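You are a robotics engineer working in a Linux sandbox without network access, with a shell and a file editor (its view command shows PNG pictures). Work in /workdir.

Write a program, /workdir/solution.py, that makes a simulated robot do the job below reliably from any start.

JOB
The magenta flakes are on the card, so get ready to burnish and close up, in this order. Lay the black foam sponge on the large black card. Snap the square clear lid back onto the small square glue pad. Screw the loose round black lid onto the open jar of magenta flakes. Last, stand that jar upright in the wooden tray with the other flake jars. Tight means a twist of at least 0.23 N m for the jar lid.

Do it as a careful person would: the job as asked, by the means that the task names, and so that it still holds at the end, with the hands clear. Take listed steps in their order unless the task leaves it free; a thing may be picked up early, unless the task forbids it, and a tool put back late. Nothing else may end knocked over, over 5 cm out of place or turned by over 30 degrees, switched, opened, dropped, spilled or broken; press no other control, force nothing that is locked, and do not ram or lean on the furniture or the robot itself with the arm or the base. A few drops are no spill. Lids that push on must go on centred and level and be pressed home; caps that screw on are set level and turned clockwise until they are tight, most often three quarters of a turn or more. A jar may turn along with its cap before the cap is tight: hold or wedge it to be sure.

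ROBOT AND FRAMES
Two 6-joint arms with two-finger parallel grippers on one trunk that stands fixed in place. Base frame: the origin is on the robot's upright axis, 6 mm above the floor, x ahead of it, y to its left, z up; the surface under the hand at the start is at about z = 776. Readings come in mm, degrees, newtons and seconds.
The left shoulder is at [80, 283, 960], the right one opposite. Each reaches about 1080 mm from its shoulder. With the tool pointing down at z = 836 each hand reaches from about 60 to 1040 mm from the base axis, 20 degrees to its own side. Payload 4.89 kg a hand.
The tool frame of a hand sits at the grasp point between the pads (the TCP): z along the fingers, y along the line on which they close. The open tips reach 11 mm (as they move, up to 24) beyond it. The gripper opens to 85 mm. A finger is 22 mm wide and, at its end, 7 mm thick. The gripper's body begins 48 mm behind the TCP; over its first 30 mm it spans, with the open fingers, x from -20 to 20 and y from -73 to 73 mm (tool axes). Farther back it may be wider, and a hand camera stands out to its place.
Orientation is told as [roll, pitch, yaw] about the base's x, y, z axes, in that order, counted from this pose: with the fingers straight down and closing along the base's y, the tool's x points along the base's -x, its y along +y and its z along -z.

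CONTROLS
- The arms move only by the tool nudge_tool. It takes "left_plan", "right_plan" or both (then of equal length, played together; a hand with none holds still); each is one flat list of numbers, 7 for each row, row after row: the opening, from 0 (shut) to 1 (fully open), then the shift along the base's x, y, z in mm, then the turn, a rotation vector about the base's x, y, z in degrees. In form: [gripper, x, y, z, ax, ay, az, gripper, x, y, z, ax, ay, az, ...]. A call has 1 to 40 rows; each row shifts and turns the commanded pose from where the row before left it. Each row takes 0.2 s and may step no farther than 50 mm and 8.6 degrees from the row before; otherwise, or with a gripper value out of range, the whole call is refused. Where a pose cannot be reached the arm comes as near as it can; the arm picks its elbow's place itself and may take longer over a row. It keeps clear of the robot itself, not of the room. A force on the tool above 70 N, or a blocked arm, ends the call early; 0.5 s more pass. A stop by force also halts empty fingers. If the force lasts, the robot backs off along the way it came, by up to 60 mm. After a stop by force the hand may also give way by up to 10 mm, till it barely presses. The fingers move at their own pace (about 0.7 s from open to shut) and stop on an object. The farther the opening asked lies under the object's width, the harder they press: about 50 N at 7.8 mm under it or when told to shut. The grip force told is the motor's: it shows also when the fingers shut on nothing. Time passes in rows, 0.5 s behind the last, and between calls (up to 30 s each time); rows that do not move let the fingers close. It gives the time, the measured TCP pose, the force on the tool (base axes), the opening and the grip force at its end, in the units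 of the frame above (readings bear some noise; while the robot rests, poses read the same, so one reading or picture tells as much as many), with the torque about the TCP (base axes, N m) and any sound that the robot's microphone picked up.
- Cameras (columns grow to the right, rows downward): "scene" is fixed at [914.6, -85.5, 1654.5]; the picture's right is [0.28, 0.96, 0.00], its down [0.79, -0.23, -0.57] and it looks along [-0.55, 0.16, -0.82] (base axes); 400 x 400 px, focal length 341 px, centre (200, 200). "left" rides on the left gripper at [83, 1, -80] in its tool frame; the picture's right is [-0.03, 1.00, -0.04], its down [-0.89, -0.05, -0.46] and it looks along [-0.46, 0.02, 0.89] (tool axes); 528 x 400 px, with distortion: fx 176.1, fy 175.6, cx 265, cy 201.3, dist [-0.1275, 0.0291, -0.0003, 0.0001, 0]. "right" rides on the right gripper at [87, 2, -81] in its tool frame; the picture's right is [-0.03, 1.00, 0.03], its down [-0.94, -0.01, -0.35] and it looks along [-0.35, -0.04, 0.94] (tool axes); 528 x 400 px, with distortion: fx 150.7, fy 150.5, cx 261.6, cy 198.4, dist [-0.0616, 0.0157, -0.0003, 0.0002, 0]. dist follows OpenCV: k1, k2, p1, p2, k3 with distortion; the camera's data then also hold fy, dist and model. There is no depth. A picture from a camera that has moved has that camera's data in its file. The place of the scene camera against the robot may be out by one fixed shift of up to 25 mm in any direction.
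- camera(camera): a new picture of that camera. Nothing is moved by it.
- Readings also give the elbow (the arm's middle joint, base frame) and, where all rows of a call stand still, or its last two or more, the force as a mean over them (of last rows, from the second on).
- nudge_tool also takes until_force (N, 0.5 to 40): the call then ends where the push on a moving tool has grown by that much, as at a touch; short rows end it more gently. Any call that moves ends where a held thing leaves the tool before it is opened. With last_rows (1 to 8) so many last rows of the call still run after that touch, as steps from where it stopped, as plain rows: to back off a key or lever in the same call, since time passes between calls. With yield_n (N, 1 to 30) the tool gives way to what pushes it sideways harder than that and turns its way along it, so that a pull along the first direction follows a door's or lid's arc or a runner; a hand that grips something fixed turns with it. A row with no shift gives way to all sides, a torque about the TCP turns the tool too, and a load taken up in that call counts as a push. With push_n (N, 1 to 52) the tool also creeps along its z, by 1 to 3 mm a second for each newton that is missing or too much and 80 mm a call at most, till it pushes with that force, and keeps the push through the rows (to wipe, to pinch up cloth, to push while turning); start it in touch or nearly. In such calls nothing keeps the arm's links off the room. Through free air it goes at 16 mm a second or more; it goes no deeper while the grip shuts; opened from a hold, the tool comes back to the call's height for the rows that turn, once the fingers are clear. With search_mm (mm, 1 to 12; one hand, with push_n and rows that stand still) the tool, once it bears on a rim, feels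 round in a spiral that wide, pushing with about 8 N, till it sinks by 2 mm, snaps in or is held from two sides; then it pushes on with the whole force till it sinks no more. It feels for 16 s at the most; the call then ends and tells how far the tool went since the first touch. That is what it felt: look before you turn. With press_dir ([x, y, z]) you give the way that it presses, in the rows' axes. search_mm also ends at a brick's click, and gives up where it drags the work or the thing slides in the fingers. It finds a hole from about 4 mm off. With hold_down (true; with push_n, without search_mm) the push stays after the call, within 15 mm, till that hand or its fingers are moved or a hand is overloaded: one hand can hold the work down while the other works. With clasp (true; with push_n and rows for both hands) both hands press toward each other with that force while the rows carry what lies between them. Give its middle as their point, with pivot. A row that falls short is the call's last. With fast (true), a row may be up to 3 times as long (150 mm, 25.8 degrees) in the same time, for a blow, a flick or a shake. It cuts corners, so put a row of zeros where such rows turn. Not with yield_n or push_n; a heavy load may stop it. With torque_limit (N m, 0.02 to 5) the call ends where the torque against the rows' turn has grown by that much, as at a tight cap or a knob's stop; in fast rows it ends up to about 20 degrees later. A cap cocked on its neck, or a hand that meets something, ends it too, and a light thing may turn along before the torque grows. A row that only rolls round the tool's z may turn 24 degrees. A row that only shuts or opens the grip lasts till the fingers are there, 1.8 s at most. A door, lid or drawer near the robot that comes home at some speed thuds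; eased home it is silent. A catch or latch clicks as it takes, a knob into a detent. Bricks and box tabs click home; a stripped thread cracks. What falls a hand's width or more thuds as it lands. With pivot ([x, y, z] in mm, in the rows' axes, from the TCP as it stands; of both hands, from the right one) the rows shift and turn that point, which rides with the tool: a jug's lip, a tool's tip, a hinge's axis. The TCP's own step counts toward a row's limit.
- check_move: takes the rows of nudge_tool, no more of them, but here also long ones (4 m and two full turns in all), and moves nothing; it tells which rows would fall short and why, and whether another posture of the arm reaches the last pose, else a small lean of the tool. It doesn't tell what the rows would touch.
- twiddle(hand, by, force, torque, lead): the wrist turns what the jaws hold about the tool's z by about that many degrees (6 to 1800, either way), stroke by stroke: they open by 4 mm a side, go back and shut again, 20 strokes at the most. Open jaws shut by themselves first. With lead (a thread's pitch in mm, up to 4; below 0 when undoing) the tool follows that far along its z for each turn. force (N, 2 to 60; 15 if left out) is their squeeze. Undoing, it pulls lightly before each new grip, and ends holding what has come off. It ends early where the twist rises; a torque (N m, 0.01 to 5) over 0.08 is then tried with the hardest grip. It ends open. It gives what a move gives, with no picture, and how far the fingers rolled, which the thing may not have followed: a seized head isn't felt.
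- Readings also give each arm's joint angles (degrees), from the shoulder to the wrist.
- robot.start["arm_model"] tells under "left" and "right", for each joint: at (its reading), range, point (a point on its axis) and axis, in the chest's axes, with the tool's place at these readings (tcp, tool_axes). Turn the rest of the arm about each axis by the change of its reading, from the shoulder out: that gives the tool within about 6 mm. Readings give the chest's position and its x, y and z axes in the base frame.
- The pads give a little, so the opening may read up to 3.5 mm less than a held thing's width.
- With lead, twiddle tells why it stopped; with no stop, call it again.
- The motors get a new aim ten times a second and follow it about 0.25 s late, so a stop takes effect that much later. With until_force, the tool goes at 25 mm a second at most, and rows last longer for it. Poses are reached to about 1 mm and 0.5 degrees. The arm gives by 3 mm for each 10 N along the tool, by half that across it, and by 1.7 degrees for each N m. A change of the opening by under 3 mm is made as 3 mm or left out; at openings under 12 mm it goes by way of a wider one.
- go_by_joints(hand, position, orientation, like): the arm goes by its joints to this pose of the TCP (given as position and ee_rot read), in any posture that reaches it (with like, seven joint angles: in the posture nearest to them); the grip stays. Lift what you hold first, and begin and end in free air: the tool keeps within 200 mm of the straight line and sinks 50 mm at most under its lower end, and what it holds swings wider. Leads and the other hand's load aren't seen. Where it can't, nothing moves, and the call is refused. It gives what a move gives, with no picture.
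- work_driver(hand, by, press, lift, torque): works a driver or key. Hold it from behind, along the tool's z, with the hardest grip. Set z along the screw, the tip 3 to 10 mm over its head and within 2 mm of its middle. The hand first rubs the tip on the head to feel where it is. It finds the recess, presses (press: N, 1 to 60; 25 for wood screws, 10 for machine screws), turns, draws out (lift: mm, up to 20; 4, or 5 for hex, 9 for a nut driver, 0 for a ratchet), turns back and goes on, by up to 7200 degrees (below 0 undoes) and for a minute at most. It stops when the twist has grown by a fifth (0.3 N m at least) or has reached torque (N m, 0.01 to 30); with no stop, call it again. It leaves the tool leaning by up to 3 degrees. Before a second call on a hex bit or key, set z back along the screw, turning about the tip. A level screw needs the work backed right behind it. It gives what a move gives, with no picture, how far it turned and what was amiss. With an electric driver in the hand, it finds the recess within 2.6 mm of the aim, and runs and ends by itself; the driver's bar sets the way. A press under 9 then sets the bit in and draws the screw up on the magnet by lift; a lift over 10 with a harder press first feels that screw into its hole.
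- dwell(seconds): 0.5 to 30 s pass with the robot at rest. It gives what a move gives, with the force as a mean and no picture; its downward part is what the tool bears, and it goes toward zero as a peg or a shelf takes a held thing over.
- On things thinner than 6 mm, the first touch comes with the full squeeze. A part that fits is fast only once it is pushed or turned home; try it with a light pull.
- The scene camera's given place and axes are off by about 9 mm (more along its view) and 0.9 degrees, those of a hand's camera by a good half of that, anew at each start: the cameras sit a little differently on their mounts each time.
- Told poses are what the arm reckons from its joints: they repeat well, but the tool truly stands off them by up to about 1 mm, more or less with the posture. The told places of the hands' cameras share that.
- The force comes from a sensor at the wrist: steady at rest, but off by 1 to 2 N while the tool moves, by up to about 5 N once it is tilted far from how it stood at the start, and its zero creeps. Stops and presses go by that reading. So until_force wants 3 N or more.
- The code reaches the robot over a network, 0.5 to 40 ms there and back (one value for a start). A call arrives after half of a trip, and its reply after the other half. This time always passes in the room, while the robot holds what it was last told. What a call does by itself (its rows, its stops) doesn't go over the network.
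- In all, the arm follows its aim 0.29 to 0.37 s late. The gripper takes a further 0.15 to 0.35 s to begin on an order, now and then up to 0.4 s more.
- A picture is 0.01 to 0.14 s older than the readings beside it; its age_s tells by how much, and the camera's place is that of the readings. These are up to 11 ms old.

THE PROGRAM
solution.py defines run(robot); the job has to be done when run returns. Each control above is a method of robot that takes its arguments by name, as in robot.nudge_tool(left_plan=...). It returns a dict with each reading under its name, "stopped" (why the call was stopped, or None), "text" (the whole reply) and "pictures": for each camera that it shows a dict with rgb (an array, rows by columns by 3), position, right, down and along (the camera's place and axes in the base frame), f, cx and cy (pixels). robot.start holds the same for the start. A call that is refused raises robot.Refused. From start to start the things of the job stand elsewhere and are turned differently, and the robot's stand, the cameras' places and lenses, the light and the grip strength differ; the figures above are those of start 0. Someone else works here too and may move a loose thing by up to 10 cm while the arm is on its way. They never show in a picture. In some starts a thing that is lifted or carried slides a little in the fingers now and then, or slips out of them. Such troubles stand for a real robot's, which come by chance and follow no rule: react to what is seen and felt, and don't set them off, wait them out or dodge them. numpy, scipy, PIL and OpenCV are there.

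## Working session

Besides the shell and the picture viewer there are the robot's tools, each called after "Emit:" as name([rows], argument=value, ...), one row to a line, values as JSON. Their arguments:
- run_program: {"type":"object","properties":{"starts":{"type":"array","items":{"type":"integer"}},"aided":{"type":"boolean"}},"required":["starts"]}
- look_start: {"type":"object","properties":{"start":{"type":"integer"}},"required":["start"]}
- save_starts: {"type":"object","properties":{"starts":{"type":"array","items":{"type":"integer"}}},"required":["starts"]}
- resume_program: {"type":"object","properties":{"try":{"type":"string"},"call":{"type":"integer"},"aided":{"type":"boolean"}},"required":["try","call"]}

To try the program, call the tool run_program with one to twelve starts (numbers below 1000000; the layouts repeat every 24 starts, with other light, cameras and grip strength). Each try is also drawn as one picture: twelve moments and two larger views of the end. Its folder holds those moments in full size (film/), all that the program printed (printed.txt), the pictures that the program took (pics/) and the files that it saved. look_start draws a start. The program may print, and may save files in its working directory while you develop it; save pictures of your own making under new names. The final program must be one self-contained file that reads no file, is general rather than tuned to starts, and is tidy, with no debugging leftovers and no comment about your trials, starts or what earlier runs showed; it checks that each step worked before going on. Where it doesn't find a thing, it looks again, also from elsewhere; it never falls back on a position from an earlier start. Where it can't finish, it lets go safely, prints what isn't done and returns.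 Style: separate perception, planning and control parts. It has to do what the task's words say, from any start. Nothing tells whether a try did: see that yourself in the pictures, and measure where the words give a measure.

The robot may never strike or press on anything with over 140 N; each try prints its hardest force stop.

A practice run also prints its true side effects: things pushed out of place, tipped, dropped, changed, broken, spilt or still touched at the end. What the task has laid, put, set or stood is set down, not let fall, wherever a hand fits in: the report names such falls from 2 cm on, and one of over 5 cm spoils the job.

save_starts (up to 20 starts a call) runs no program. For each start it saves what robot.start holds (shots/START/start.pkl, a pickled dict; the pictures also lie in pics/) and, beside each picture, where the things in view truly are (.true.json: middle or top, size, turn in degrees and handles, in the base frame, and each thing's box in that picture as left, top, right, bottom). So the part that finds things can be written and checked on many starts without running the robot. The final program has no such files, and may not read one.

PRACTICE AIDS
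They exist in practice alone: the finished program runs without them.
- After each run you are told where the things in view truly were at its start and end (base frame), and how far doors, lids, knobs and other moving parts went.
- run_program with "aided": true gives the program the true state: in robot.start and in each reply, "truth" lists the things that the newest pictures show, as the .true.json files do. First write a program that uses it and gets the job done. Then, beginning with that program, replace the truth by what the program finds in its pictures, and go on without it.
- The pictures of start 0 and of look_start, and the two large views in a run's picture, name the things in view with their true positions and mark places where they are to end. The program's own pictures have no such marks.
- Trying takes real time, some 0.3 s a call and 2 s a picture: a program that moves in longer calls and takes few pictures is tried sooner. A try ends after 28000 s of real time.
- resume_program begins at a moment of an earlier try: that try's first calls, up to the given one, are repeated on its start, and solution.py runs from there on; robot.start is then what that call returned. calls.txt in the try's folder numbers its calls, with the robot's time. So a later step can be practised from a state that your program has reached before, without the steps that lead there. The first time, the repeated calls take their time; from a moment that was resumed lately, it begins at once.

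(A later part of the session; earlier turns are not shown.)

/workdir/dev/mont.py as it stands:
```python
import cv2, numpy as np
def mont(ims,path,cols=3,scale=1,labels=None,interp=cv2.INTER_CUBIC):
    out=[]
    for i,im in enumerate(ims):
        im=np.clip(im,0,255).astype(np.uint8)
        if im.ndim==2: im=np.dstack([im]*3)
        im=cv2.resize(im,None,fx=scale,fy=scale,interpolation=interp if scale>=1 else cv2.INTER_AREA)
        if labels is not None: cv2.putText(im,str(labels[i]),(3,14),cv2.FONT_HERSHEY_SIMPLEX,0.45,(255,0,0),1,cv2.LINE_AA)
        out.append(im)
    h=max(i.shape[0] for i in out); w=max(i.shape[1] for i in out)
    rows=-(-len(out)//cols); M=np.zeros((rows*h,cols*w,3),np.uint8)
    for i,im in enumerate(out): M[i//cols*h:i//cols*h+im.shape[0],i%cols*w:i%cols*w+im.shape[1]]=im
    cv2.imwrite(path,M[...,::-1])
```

```bash
cd /workdir; grep -l -E "SHORT|missing" runs/0{09,10}*/printed.txt; mkdir -p src; cat > src/00_head.py <<'EOF'
"""Close up a gilding job: sponge on the card, lid on the glue pad, lid on the jar, jar in the tray.

Lengths are in mm, angles in degrees, forces in N and twists in N m, all in the base frame.
The parts, in order: geometry, perception, planning, control and the job itself.
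"""
from dataclasses import dataclass, replace

import cv2
import numpy as np
from scipy import ndimage, optimize
from scipy.spatial.transform import Rotation

# ======================================================================================
# Geometry
# ======================================================================================

UP = np.array([0.0, 0.0, 1.0])
FINGERS_DOWN = np.diag([-1.0, 1.0, -1.0])
FULL_OPENING = 85.0
PAD_WIDTH = 22.0


def turned(axis, angle):
    return Rotation.from_rotvec(np.asarray(axis, float) * angle, degrees=True).as_matrix()


def pointing_down(yaw):
    return turned(UP, yaw) @ FINGERS_DOWN


def direction(angle):
    return np.array([np.cos(np.radians(angle)), np.sin(np.radians(angle))])


def bearing(vector):
    return float(np.degrees(np.arctan2(vector[1], vector[0])))


def wrap(angle, period=360.0):
    return (angle + period / 2) % period - period / 2


def distance(a, b):
    return float(np.linalg.norm(np.asarray(a)[:2] - np.asarray(b)[:2]))


def tip_reach(opening):
    """How far the fingertips stand out beyond the TCP: they swing on a parallel linkage."""
    return float(np.sqrt(57.15 ** 2 - (opening / 2 - 4.9) ** 2) - 32.1)


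def box_corners(xs, ys, zs):
    return np.array([[x, y, z] for x in xs for y in ys for z in zs], float)

EOF
cat > src/10_view.py <<'EOF'

# ======================================================================================
# Perception: pictures and their cameras
# ======================================================================================

def blur(image, sigma):
    return cv2.GaussianBlur(np.asarray(image, np.float32), (0, 0), sigma)


def masked_blur(image, mask, sigma):
    weight = mask.astype(np.float32)
    norm = np.maximum(blur(weight, sigma), 1e-3)
    if image.ndim == 3:
        weight, norm = weight[..., None], norm[..., None]
    return blur(image * weight, sigma) / norm


def morph(mask, operation, radius):
    disc = cv2.getStructuringElement(cv2.MORPH_ELLIPSE, (2 * radius + 1, 2 * radius + 1))
    return cv2.morphologyEx(mask.astype(np.uint8), operation, disc) > 0


def sample(image, pixels):
    return ndimage.map_coordinates(image, [pixels[..., 1], pixels[..., 0]], order=1, mode="nearest")


class View:
    """One picture with its camera. The mount is the camera's error: shift and turn in its own axes."""

    def __init__(self, picture, mount=None, hand=None):
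        self.picture = picture
        self.rgb = np.asarray(picture["rgb"], np.float32)
        self.focal = np.array([picture["f"], picture.get("fy", picture["f"])], float)
        self.centre = np.array([picture["cx"], picture["cy"]], float) - 0.5
        self.dist = np.asarray(picture.get("dist", np.zeros(5)), float)
        self.set_mount(np.zeros(6) if mount is None else mount)
        self.free = np.zeros(self.rgb.shape[:2], np.uint8)
        self.free[2:-2, 2:-2] = 1
        if hand is not None:
            self._hide_gripper(*hand, margin=7.0 if mount is None else 1.5)

    def set_mount(self, mount):
        told = np.array([self.picture[name] for name in ("right", "down", "along")], float).T
        self.position = np.asarray(self.picture["position"], float) + told @ mount[:3]
        self.axes = told @ Rotation.from_rotvec(mount[3:], degrees=True).as_matrix()

    def _hide_gripper(self, tcp, axes, opening, margin):
        tip, inner = tip_reach(opening) + margin, opening / 2 - margin
        half = PAD_WIDTH / 2 + margin
        finger = np.vstack([box_corners((-half, half), (inner, inner + 8 + 2 * margin), (tip,)),
                            box_corners((-half, half), (inner, inner + 17 + 2 * margin), (tip - 40,))])
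        links = np.vstack([box_corners((-half - 9, half + 9), (inner, inner + 30 + 2 * margin), (tip - 36,)),
                           box_corners((-half - 9, half + 9), (4 - margin, 74 + margin), (-62, -110))])
        body = box_corners((-half - 27, half + 27), (0, 45), (-60, -110))
        for part in (finger, links, body):
            for side in (-1, 1):
                self.hide(tcp + (part * [1, side, 1]) @ axes.T)

    def hide(self, points):
        """Leave out what the convex body with these corners covers."""
        pixels = self.project(points)
        cv2.fillConvexPoly(self.free, cv2.convexHull(np.round(pixels).astype(np.int32)), 0)

    def project(self, points):
        local = (np.asarray(points, float) - self.position) @ self.axes
        depth = np.maximum(local[..., 2], 0.3 * np.hypot(local[..., 0], local[..., 1]) + 1e-6)
        x, y = local[..., 0] / depth, local[..., 1] / depth
        k1, k2, p1, p2, k3 = self.dist
        r2 = x * x + y * y
        gain = 1 + r2 * (k1 + r2 * (k2 + r2 * k3))
        bent = np.stack([x * gain + 2 * p1 * x * y + p2 * (r2 + 2 * x * x),
                         y * gain + 2 * p2 * x * y + p1 * (r2 + 2 * y * y)], -1)
        return bent * self.focal + self.centre

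    def shows(self, pixels):
        height, width = self.free.shape
        columns = np.clip(np.round(pixels[..., 0]), 0, width - 1).astype(int)
        rows = np.clip(np.round(pixels[..., 1]), 0, height - 1).astype(int)
        return self.free[rows, columns] > 0


class TopView:
    """A view redrawn on a level plane; rows run along x and columns along y."""

    def __init__(self, view, centre, half, z, step=1.0, slant=62.0):
        self.view, self.z, self.step = view, z, step
        offsets = np.arange(-half, half + step / 2, step)
        self.origin = np.asarray(centre, float)[:2] - half
        x, y = np.meshgrid(centre[0] + offsets, centre[1] + offsets, indexing="ij")
        self.points = np.stack([x, y, np.full_like(x, z)], -1)
        self.pixels = view.project(self.points).astype(np.float32)
        aside = np.hypot(x - view.position[0], y - view.position[1])
        self.valid = view.shows(self.pixels) & (aside < (view.position[2] - z) * np.tan(np.radians(slant)))
        self.rgb = self.redraw(view.rgb)

    def redraw(self, image):
        return cv2.remap(image, self.pixels[..., 0], self.pixels[..., 1], cv2.INTER_LINEAR,
                         borderMode=cv2.BORDER_REPLICATE)

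    def places(self, mask):
        return self.points[mask][:, :2]


def calibrate(views, centre, z):
    """Find the camera's mount error and the mat's height: with them, all views of the mat agree.

    Returns the mount, the height and how well the fine pattern agrees (a correlation).
    """
    state = np.array([0, 0, 0, 0, 0, 0, z], float)
    start, spread = state.copy(), np.array([6, 6, 8, 0.8, 0.8, 0.8, 25])
    pairs = [(i, j) for i in range(len(views)) for j in range(i)]
    agreement = 0.0
    for sigma, step in [(12, 4)] * 5 + [(6, 3)] * 5 + [(3, 2)] * 4 + [(1.5, 1)] * 3 + [(0.9, 1)] * 4:
        layers = [_pattern_and_slopes(view, centre, state, sigma, step) for view in views]
        rows, errors, likeness = [], [], []
        for i, j in pairs:
            (first, first_slopes, first_valid), (second, second_slopes, second_valid) = layers[i], layers[j]
            both = first_valid & second_valid
            if both.sum() > 100:
                errors.append(first[both] - second[both])
                rows.append(first_slopes[both] - second_slopes[both])
                likeness.append(np.corrcoef(first[both], second[both])[0, 1])
        if not rows:
            break
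        rows, errors = np.concatenate(rows), np.concatenate(errors)
        noise = 1.5 * errors.std() + 1e-6
        weighted = rows / (noise ** 2 + errors ** 2)[:, None] * (step / sigma) ** 2 / 20
        state -= np.linalg.solve(weighted.T @ rows + np.diag(spread ** -2.0),
                                 weighted.T @ errors + (state - start) / spread ** 2)
        agreement = float(np.median(likeness))
    return state[:6], state[6], agreement


def _pattern_and_slopes(view, centre, state, sigma, step):
    """The band-passed pattern of the plane and how it changes with each number of the state."""
    view.set_mount(state[:6])
    top = TopView(view, centre, 150, state[6], step, slant=56)
    grey = np.log(view.rgb @ np.array([0.45, 0.45, 0.1], np.float32) + 20)
    grey = top.redraw(blur(grey, 0.5 * step) if step > 1 else grey)
    pattern = masked_blur(grey, top.valid, sigma / step) - masked_blur(grey, top.valid, 2.5 * sigma / step)
    pattern /= np.sqrt(masked_blur(pattern ** 2, top.valid, 5 * sigma / step) + (0.012 * sigma) ** 2)
    along_x, along_y = np.gradient(pattern)
    (ux, uy), (vx, vy) = np.gradient(top.pixels[..., 0]), np.gradient(top.pixels[..., 1])
    area = ux * vy - uy * vx + 1e-9
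    per_pixel = np.stack([along_x * vy - along_y * vx, along_y * ux - along_x * uy], -1) / area[..., None]
    slopes = []
    for change in 0.1 * np.eye(7):
        view.set_mount(state[:6] + change[:6])
        shift = view.project(top.points + UP * change[6]) - top.pixels
        slopes.append((shift * per_pixel).sum(-1) / 0.1)
    view.set_mount(state[:6])
    return pattern, np.stack(slopes, -1), morph(top.valid, cv2.MORPH_ERODE, int(1.5 * sigma / step) + 1)

EOF
cat > dev/data.py <<'EOF'
import sys,glob,pickle,os,time
sys.path.insert(0,'/workdir/dev')
from mont import mont
import numpy as np
np.set_printoptions(precision=2,suppress=True,linewidth=170)
src=''.join(open(f).read() for f in sorted(glob.glob('/workdir/src/*.py')))
open('/workdir/dev/sol.py','w').write(src)
from sol import *
import sol
RUNS={int(d.split('start')[1]):d for d in sorted(glob.glob('/workdir/runs/009_*')+glob.glob('/workdir/runs/010_*'))}
def load(s): return pickle.load(open(RUNS[s]+'/log.pkl','rb'))
def mk(e,mount=None):
    h=e['cam']; st=e['state']
    if h=='scene': return View(e['pic'])
    R=Rotation.from_euler('xyz',st[h+'_ee_rot'],degrees=True).as_matrix()@FINGERS_DOWN
    return View(e['pic'],mount,(np.array(st[h+'_position']),R,st[h+'_width']))
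def truth(L,upto=None):
    T={}
    z=[t for t in L[0]['state']['truth'] if t['name']=='mini stamp pad'][0]['foot_top_z'][0]
    for i,e in enumerate(L):
        for t in e['state']['truth']:
            n=t['name']
            if 'centre' not in t:
                if n!='wooden jar tray': continue
                t=dict(t,centre=t['top']); n='tray'
            if n=='jar lid' and t['foot_top_z'][0]>z+8: continue
            if upto is None or i<=upto or n not in T: T[n]=t
    T['z']=z
    return T
CAL=pickle.load(open('/workdir/dev/cal.pkl','rb')) if os.path.exists('/workdir/dev/cal.pkl') else {}
def views(s,L,tag):
    return [mk(e,CAL[s,e['cam']][0] if e['cam']!='scene' else None) for e in L if e['tag'] in (tag if isinstance(tag,tuple) else (tag,))]
EOF
cat > dev/t_cal.py <<'EOF'
from data import *
C={}; ims=[]
for s in sorted(RUNS):
    L=load(s); T=truth(L)
    for h in('right','left'):
        E=[e for e in L if e['tag']=='calib' and e['cam']==h]
        V=[mk(e) for e in E]; c=E[0]['state'][h+'_position']
        t=time.time(); m,z,a=calibrate(V,c,782); C[s,h]=(m,z)
        print(s,h,m,'z %.2f'%(z-T['z']),'agree %.2f'%a,'%.1fs'%(time.time()-t),'f',V[0].focal[0],V[0].dist[:2])
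        if s in(0,8) and h=='left':
            tops=[TopView(v,c,150,z) for v in V]
            ims+=[t.rgb*(.4+.6*t.valid[...,None]) for t in tops]+[sum(t.rgb*t.valid[...,None] for t in tops)/np.maximum(1,sum(t.valid*1 for t in tops))[...,None]]
pickle.dump(C,open('cal.pkl','wb')); mont(ims,'../dbg/a.png',6)
EOF
cd dev; python3 t_cal.py
```

```text
0 right [-3.27  5.35  8.33 -0.4   0.29  0.08] z 1.73 agree 0.77 2.2s f 150.7 [-0.06  0.02]
0 left [-4.68 -0.71 -2.76  0.27 -0.13 -0.44] z 3.35 agree 0.89 2.0s f 176.1 [-0.13  0.03]
2 right [-8.7   6.69 -0.34 -0.09 -0.42  0.06] z 2.69 agree 0.77 2.1s f 171.9 [-0.12  0.02]
2 left [-5.14  1.04  1.8  -0.15  0.19 -0.18] z 2.46 agree 0.81 2.1s f 143.8 [-0.09  0.01]
3 right [-1.84  1.71  3.96  0.44 -0.03 -0.39] z 2.44 agree 0.67 2.2s f 175.8 [-0.1   0.03]
3 left [ 1.12  0.93  4.72 -0.06 -0.38 -0.45] z 1.90 agree 0.82 2.2s f 150.6 [-0.09  0.01]
4 right [ 0.52  4.36  0.34 -0.03  0.32  0.11] z 2.15 agree 0.79 2.2s f 159.9 [-0.07  0.  ]
4 left [-0.85 -0.6  -0.67 -0.44  0.54  0.11] z 1.03 agree 0.85 2.1s f 208.3 [-0.13  0.06]
5 right [ 1.71  5.41 -8.46 -0.09  0.07 -0.51] z 1.41 agree 0.66 2.2s f 173.8 [-0.12  0.03]
5 left [-1.62  0.07  3.97 -0.76  0.02  0.27] z -1.76 agree 0.67 2.0s f 177.1 [-0.12  0.03]
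7 right [ -4.64   2.24 -14.12   0.49  -0.01  -0.24] z 1.43 agree 0.79 2.1s f 171.3 [-0.12  0.02]
7 left [ 1.65  0.13 -9.19  0.17  0.51  0.3 ] z 3.23 agree 0.83 2.1s f 180.3 [-0.12  0.03]
8 right [-4.74 -0.6   7.83  0.2   0.39  0.01] z 1.37 agree 0.85 2.2s f 171.2 [-0.11  0.03]
8 left [ 3.03 -0.85  7.9  -0.27  0.3  -0.12] z 1.65 agree 0.81 2.2s f 173.1 [-0.13  0.02]
10 right [-0.02  0.14  3.93  0.46  0.15  0.15] z 1.93 agree 0.71 2.2s f 168.1 [-0.06  0.  ]
10 left [ 1.25  4.66 -1.8  -0.2  -0.34 -0.04] z 2.63 agree 0.88 2.1s f 186.0 [-0.08  0.04]
13 right [ 2.11 -2.88 -0.91 -0.44  0.07 -0.35] z 1.74 agree 0.79 2.1s f 154.7 [-0.1   0.02]
13 left [ 6.44 -0.39  2.47  0.19 -0.22  0.55] z 3.06 agree 0.85 2.1s f 147.8 [-0.09  0.01]
14 right [-0.08 -1.21 -9.64 -0.12  0.12 -0.05] z 4.10 agree 0.77 2.2s f 175.1 [-0.11  0.03]
14 left [ 0.55  1.69 -0.06 -0.24 -0.75  0.23] z 2.00 agree 0.76 2.2s f 164.8 [-0.1   0.01]
16 right [0. 0. 0. 0. 0. 0.] z 2.00 agree 0.00 0.0s f 278.9 [-0.06 -0.01]
16 left [ 1.88 -1.42 -5.   -0.19  0.01  0.37] z 1.61 agree 0.67 2.1s f 156.0 [-0.12  0.01]
17 right [-5.66  4.92  1.26  0.05 -0.47  0.26] z 2.79 agree 0.83 2.1s f 174.0 [-0.14  0.02]
17 left [-1.42  1.54 -4.4   0.03  0.61 -0.  ] z 1.28 agree 0.74 2.1s f 159.9 [-0.12  0.02]
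```

View /workdir/dbg/a.png

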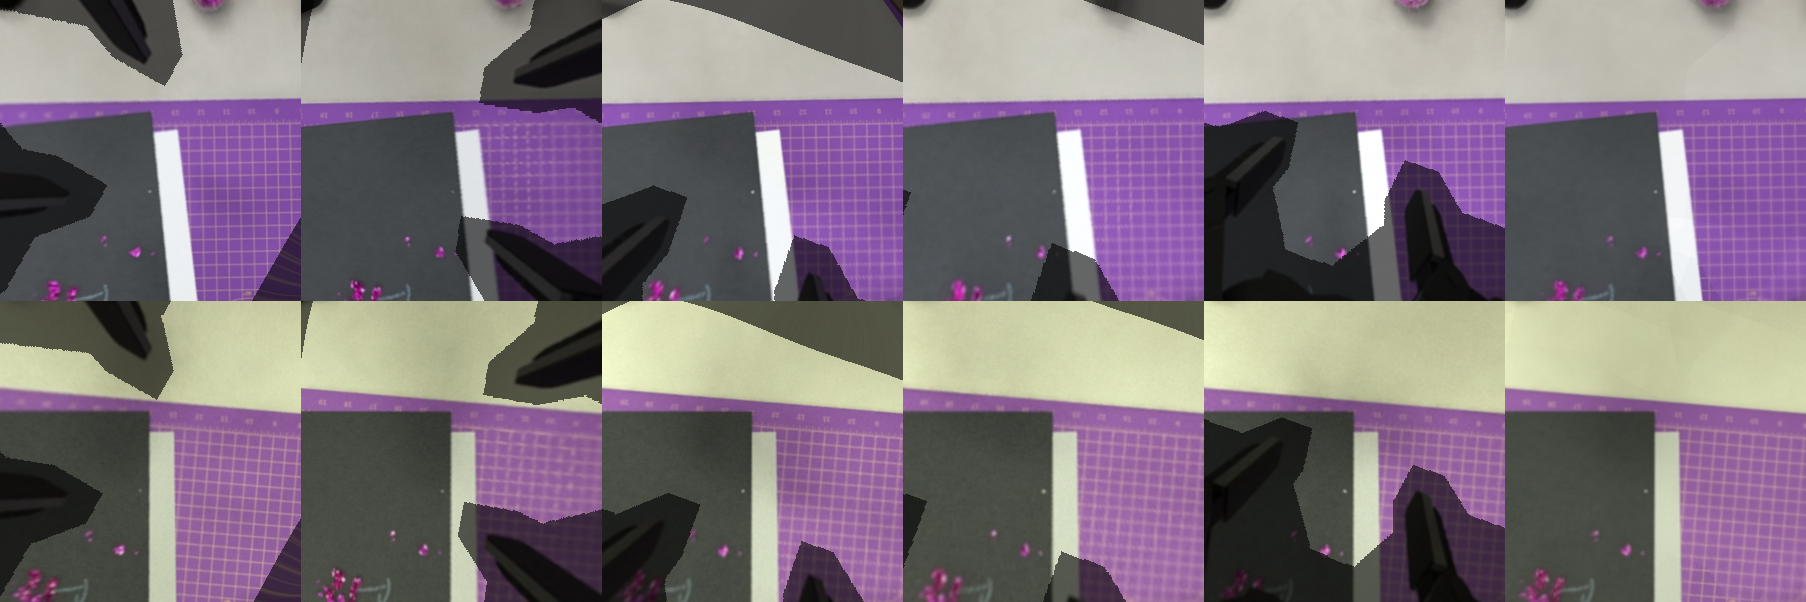

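Emit:
save_starts(starts=[24,25,26,27,28,29,30,31,32,33,34,35,36,37,38,39,40,41,42,43])

```text
shots/24: start.pkl, pics/000_scene.true.json, pics/000_right.true.json, pics/000_left.true.json
shots/25: start.pkl, pics/000_scene.true.json, pics/000_right.true.json, pics/000_left.true.json
shots/26: start.pkl, pics/000_scene.true.json, pics/000_right.true.json, pics/000_left.true.json
shots/27: start.pkl, pics/000_scene.true.json, pics/000_right.true.json, pics/000_left.true.json
shots/28: start.pkl, pics/000_scene.true.json, pics/000_right.true.json, pics/000_left.true.json
shots/29: start.pkl, pics/000_scene.true.json, pics/000_right.true.json, pics/000_left.true.json
shots/30: start.pkl, pics/000_scene.true.json, pics/000_right.true.json, pics/000_left.true.json
shots/31: start.pkl, pics/000_scene.true.json, pics/000_right.true.json, pics/000_left.true.json
shots/32: start.pkl, pics/000_scene.true.json, pics/000_right.true.json, pics/000_left.true.json
shots/33: start.pkl, pics/000_scene.true.json, pics/000_right.true.json, pics/000_left.true.json
shots/34: start.pkl, pics/000_scene.true.json, pics/000_right.true.json, pics/000_left.true.json
shots/35: start.pkl, pics/000_scene.true.json, pics/000_right.true.json, pics/000_left.true.json
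shots/36: start.pkl, pics/000_scene.true.json, pics/000_right.true.json, pics/000_left.true.json
shots/37: start.pkl, pics/000_scene.true.json, pics/000_right.true.json, pics/000_left.true.json
shots/38: start.pkl, pics/000_scene.true.json, pics/000_right.true.json, pics/000_left.true.json
shots/39: start.pkl, pics/000_scene.true.json, pics/000_right.true.json, pics/000_left.true.json
shots/40: start.pkl, pics/000_scene.true.json, pics/000_right.true.json, pics/000_left.true.json
shots/41: start.pkl, pics/000_scene.true.json, pics/000_right.true.json, pics/000_left.true.json
shots/42: start.pkl, pics/000_scene.true.json, pics/000_right.true.json, pics/000_left.true.json
shots/43: start.pkl, pics/000_scene.true.json, pics/000_right.true.json, pics/000_left.true.json
```

```bash
cd /workdir/dev; cat > t_cams.py <<'EOF'
from data import *
rows=[];ims=[];lab=[]
for s in sorted(int(d) for d in os.listdir('../shots')):
    d=pickle.load(open(f'../shots/{s}/start.pkl','rb'))
    for h in('left','right'):
        p=d['pictures'][h]; R=Rotation.from_euler('xyz',d[h+'_ee_rot'],degrees=True).as_matrix()@FINGERS_DOWN
        r=[*(R.T@(p['position']-d[h+'_position'])),*(R.T@p['along']),*(R.T@p['right']),p['f'],*d[h+'_position'],*d[h+'_ee_rot']]; rows.append(r)
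        if p['f']>215 or p['rgb'].shape!=(400,528,3) or p['model']!='radial' or abs(r[0]-85)>10:
            print(s,h,np.array(r[:10]),p['rgb'].shape,p['model'],p['dist']); ims.append(p['rgb']); lab.append((s,h))
print(np.percentile(rows,[0,10,50,90,100],axis=0))
mont(ims[:8],'../dbg/a.png',4,.8,lab)
EOF
python3 t_cams.py; cd ..; python3 -c "
import json
for s in (0,24,2,26,8,32):
    print(s,[(t['name'][:12],t.get('centre',t.get('top')),t.get('size'),t.get('tilt')) for t in json.load(open(f'shots/{s}/pics/000_scene.true.json'))['things'] if t['name'] in('burnishing sponge','mini stamp pad','magenta flake jar','pad lid')])
"
```

```text
16 right [ 77.09   4.37 -76.59  -0.44   0.04   0.9    0.02   1.    -0.03 278.9 ] (400, 528, 3) radial [-0.06 -0.01  0.    0.    0.  ]
25 right [ 78.9   -1.8  -79.1   -0.42  -0.03   0.91   0.03   1.     0.04 278.1 ] (400, 528, 3) radial [-0.06 -0.01 -0.   -0.    0.  ]
26 right [ 86.9   -2.15 -78.8   -0.41   0.02   0.91  -0.01   1.    -0.02 236.9 ] (400, 528, 3) radial [-0.07  0.    0.    0.    0.  ]
42 left [ 85.29   3.45 -77.5   -0.36   0.05   0.93  -0.02   1.    -0.06 249.7 ] (400, 528, 3) radial [-0.07 -0.    0.    0.    0.  ]
[[  75.64   -6.4   -82.2    -0.51   -0.07    0.86   -0.1     0.99   -0.09  143.8   517.7  -357.7   977.2    -0.1    -0.2    -0.2 ]
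 [  78.39   -4.6   -81.14   -0.49   -0.04    0.87   -0.07    0.99   -0.06  154.45  522.94 -271.55  991.78    0.     -0.1    -0.1 ]
 [  82.04   -0.17  -78.39   -0.43    0.01    0.9     0.      1.     -0.    174.65  587.7    39.25 1037.95    0.      0.      0.  ]
 [  85.92    5.38  -75.39   -0.36    0.05    0.93    0.07    1.      0.05  198.12  676.06  361.43 1080.45    0.1     0.1     0.1 ]
 [  88.1     7.3   -72.84   -0.35    0.07    0.94    0.11    1.      0.1   278.9   711.2   436.7  1101.1     0.2     0.1     0.2 ]]
0 [('burnishing s', [742.0, 281.0, 789.0], None, None), ('mini stamp p', [311.0, -191.0, 781.0], [35.0, 35.0, 15.0], 0), ('magenta flak', [365.0, 173.0, 787.0], [39.0, 39.0, 27.0], 0)]
24 [('burnishing s', [742.0, 281.0, 789.0], None, None), ('mini stamp p', [311.0, -191.0, 781.0], [35.0, 35.0, 15.0], 0), ('magenta flak', [365.0, 173.0, 787.0], [39.0, 39.0, 27.0], 0)]
2 [('burnishing s', [901.0, 171.0, 790.0], None, None), ('mini stamp p', [435.0, -264.0, 782.0], [35.0, 35.0, 15.0], 0), ('magenta flak', [448.0, 103.0, 788.0], [39.0, 39.0, 27.0], 0), ('pad lid', [524.0, -374.0, 780.0], [35.0, 35.0, 12.0], 0)]
26 [('burnishing s', [901.0, 171.0, 790.0], None, None), ('mini stamp p', [435.0, -264.0, 782.0], [35.0, 35.0, 15.0], 0), ('magenta flak', [448.0, 103.0, 788.0], [39.0, 39.0, 27.0], 0), ('pad lid', [524.0, -374.0, 780.0], [35.0, 35.0, 12.0], 0)]
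8 [('burnishing s', [969.0, 105.0, 795.0], None, None), ('mini stamp p', [501.0, -287.0, 786.0], [35.0, 35.0, 15.0], 0), ('magenta flak', [590.0, 202.0, 792.0], [39.0, 39.0, 27.0], 0), ('pad lid', [531.0, -410.0, 785.0], [35.0, 35.0, 12.0], 0)]
32 [('burnishing s', [969.0, 105.0, 795.0], None, None), ('mini stamp p', [501.0, -287.0, 786.0], [35.0, 35.0, 15.0], 0), ('magenta flak', [590.0, 202.0, 792.0], [39.0, 39.0, 27.0], 0), ('pad lid', [531.0, -410.0, 785.0], [35.0, 35.0, 12.0], 0)]
```

View /workdir/dbg/a.png

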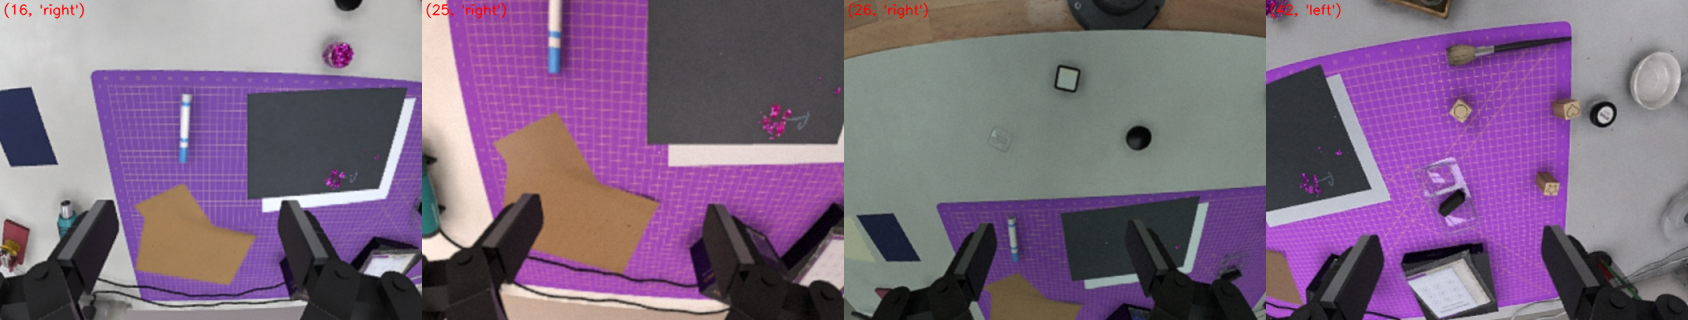

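```bash
cd /workdir; python3 - <<'EOF'
s=open('src/10_view.py').read()
s=s.replace("""        r2 = x * x + y * y
        gain""","""        r2 = np.minimum(x * x + y * y, self.widest)
        gain""")
s=s.replace("""        self.set_mount(np.zeros(6) if""","""        self.widest = 1.5 * np.sum((self.centre / self.focal) ** 2)
        self.set_mount(np.zeros(6) if""")
open('src/10_view.py','w').write(s)
EOF
cd dev; python3 t_cal.py | grep "^16"; cat > t_v.py <<'EOF'
from data import *
ims=[];ims2=[]
for s in sorted(RUNS):
    L=load(s); T=truth(L); t=T['pad lid']
    for v in views(s,L,('pad lid','pad lid top')):
        top=TopView(v,t['centre'],37,T['z']+12,.5); g=np.log(top.rgb.mean(-1)+5); 
        ims.append(128+(g-cv2.medianBlur((g*45).astype(np.uint8),41)/45 if 0 else g-blur(g,10))*700)
    print(s,[np.median(TopView(v,t['centre'],30,T['z']).rgb.reshape(-1,3),0).astype(int).tolist() for v in views(s,L,('pad lid',))+views(s,L,'survey')[5:6]])
mont(ims,'../dbg/a.png',12)
EOF
python3 t_v.py
```

```text
16 right [ 1.35 -1.2  -2.07 -0.18  0.81 -0.01] z 2.08 agree 0.85 2.2s f 278.9 [-0.06 -0.01]
16 left [ 1.88 -1.42 -5.   -0.19  0.01  0.37] z 1.61 agree 0.67 2.3s f 156.0 [-0.12  0.01]
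0 [[183, 176, 176], [160, 153, 154], [179, 172, 172], [181, 173, 173], [163, 156, 156]]
2 [[221, 222, 202], [203, 204, 186], [184, 185, 168], [194, 195, 177], [201, 201, 183]]
3 [[181, 180, 167], [206, 204, 190], [202, 199, 185], [194, 192, 179], [191, 189, 176]]
4 [[203, 198, 191], [205, 201, 194], [188, 184, 177], [213, 208, 202], [207, 202, 195]]
5 [[168, 163, 162], [156, 152, 150], [160, 155, 154], [172, 167, 166], [190, 184, 183]]
7 [[206, 189, 179], [195, 179, 170], [211, 194, 184], [208, 190, 180], [216, 198, 187]]
8 [[183, 178, 147], [182, 177, 148], [192, 187, 155], [183, 178, 148], [211, 206, 171]]
10 [[214, 206, 183], [207, 200, 177], [190, 184, 163], [195, 188, 167], [197, 190, 169]]
13 [[220, 223, 224], [219, 223, 224], [221, 224, 225], [206, 209, 211], [225, 229, 229]]
14 [[215, 202, 199], [212, 199, 196], [216, 203, 200], [225, 212, 210], [234, 219, 217]]
16 [[172, 172, 172], [191, 191, 191], [180, 180, 179], [188, 187, 188], [188, 188, 187]]
17 [[224, 220, 212], [218, 215, 207], [218, 215, 206], [217, 213, 205], [236, 232, 223]]
```

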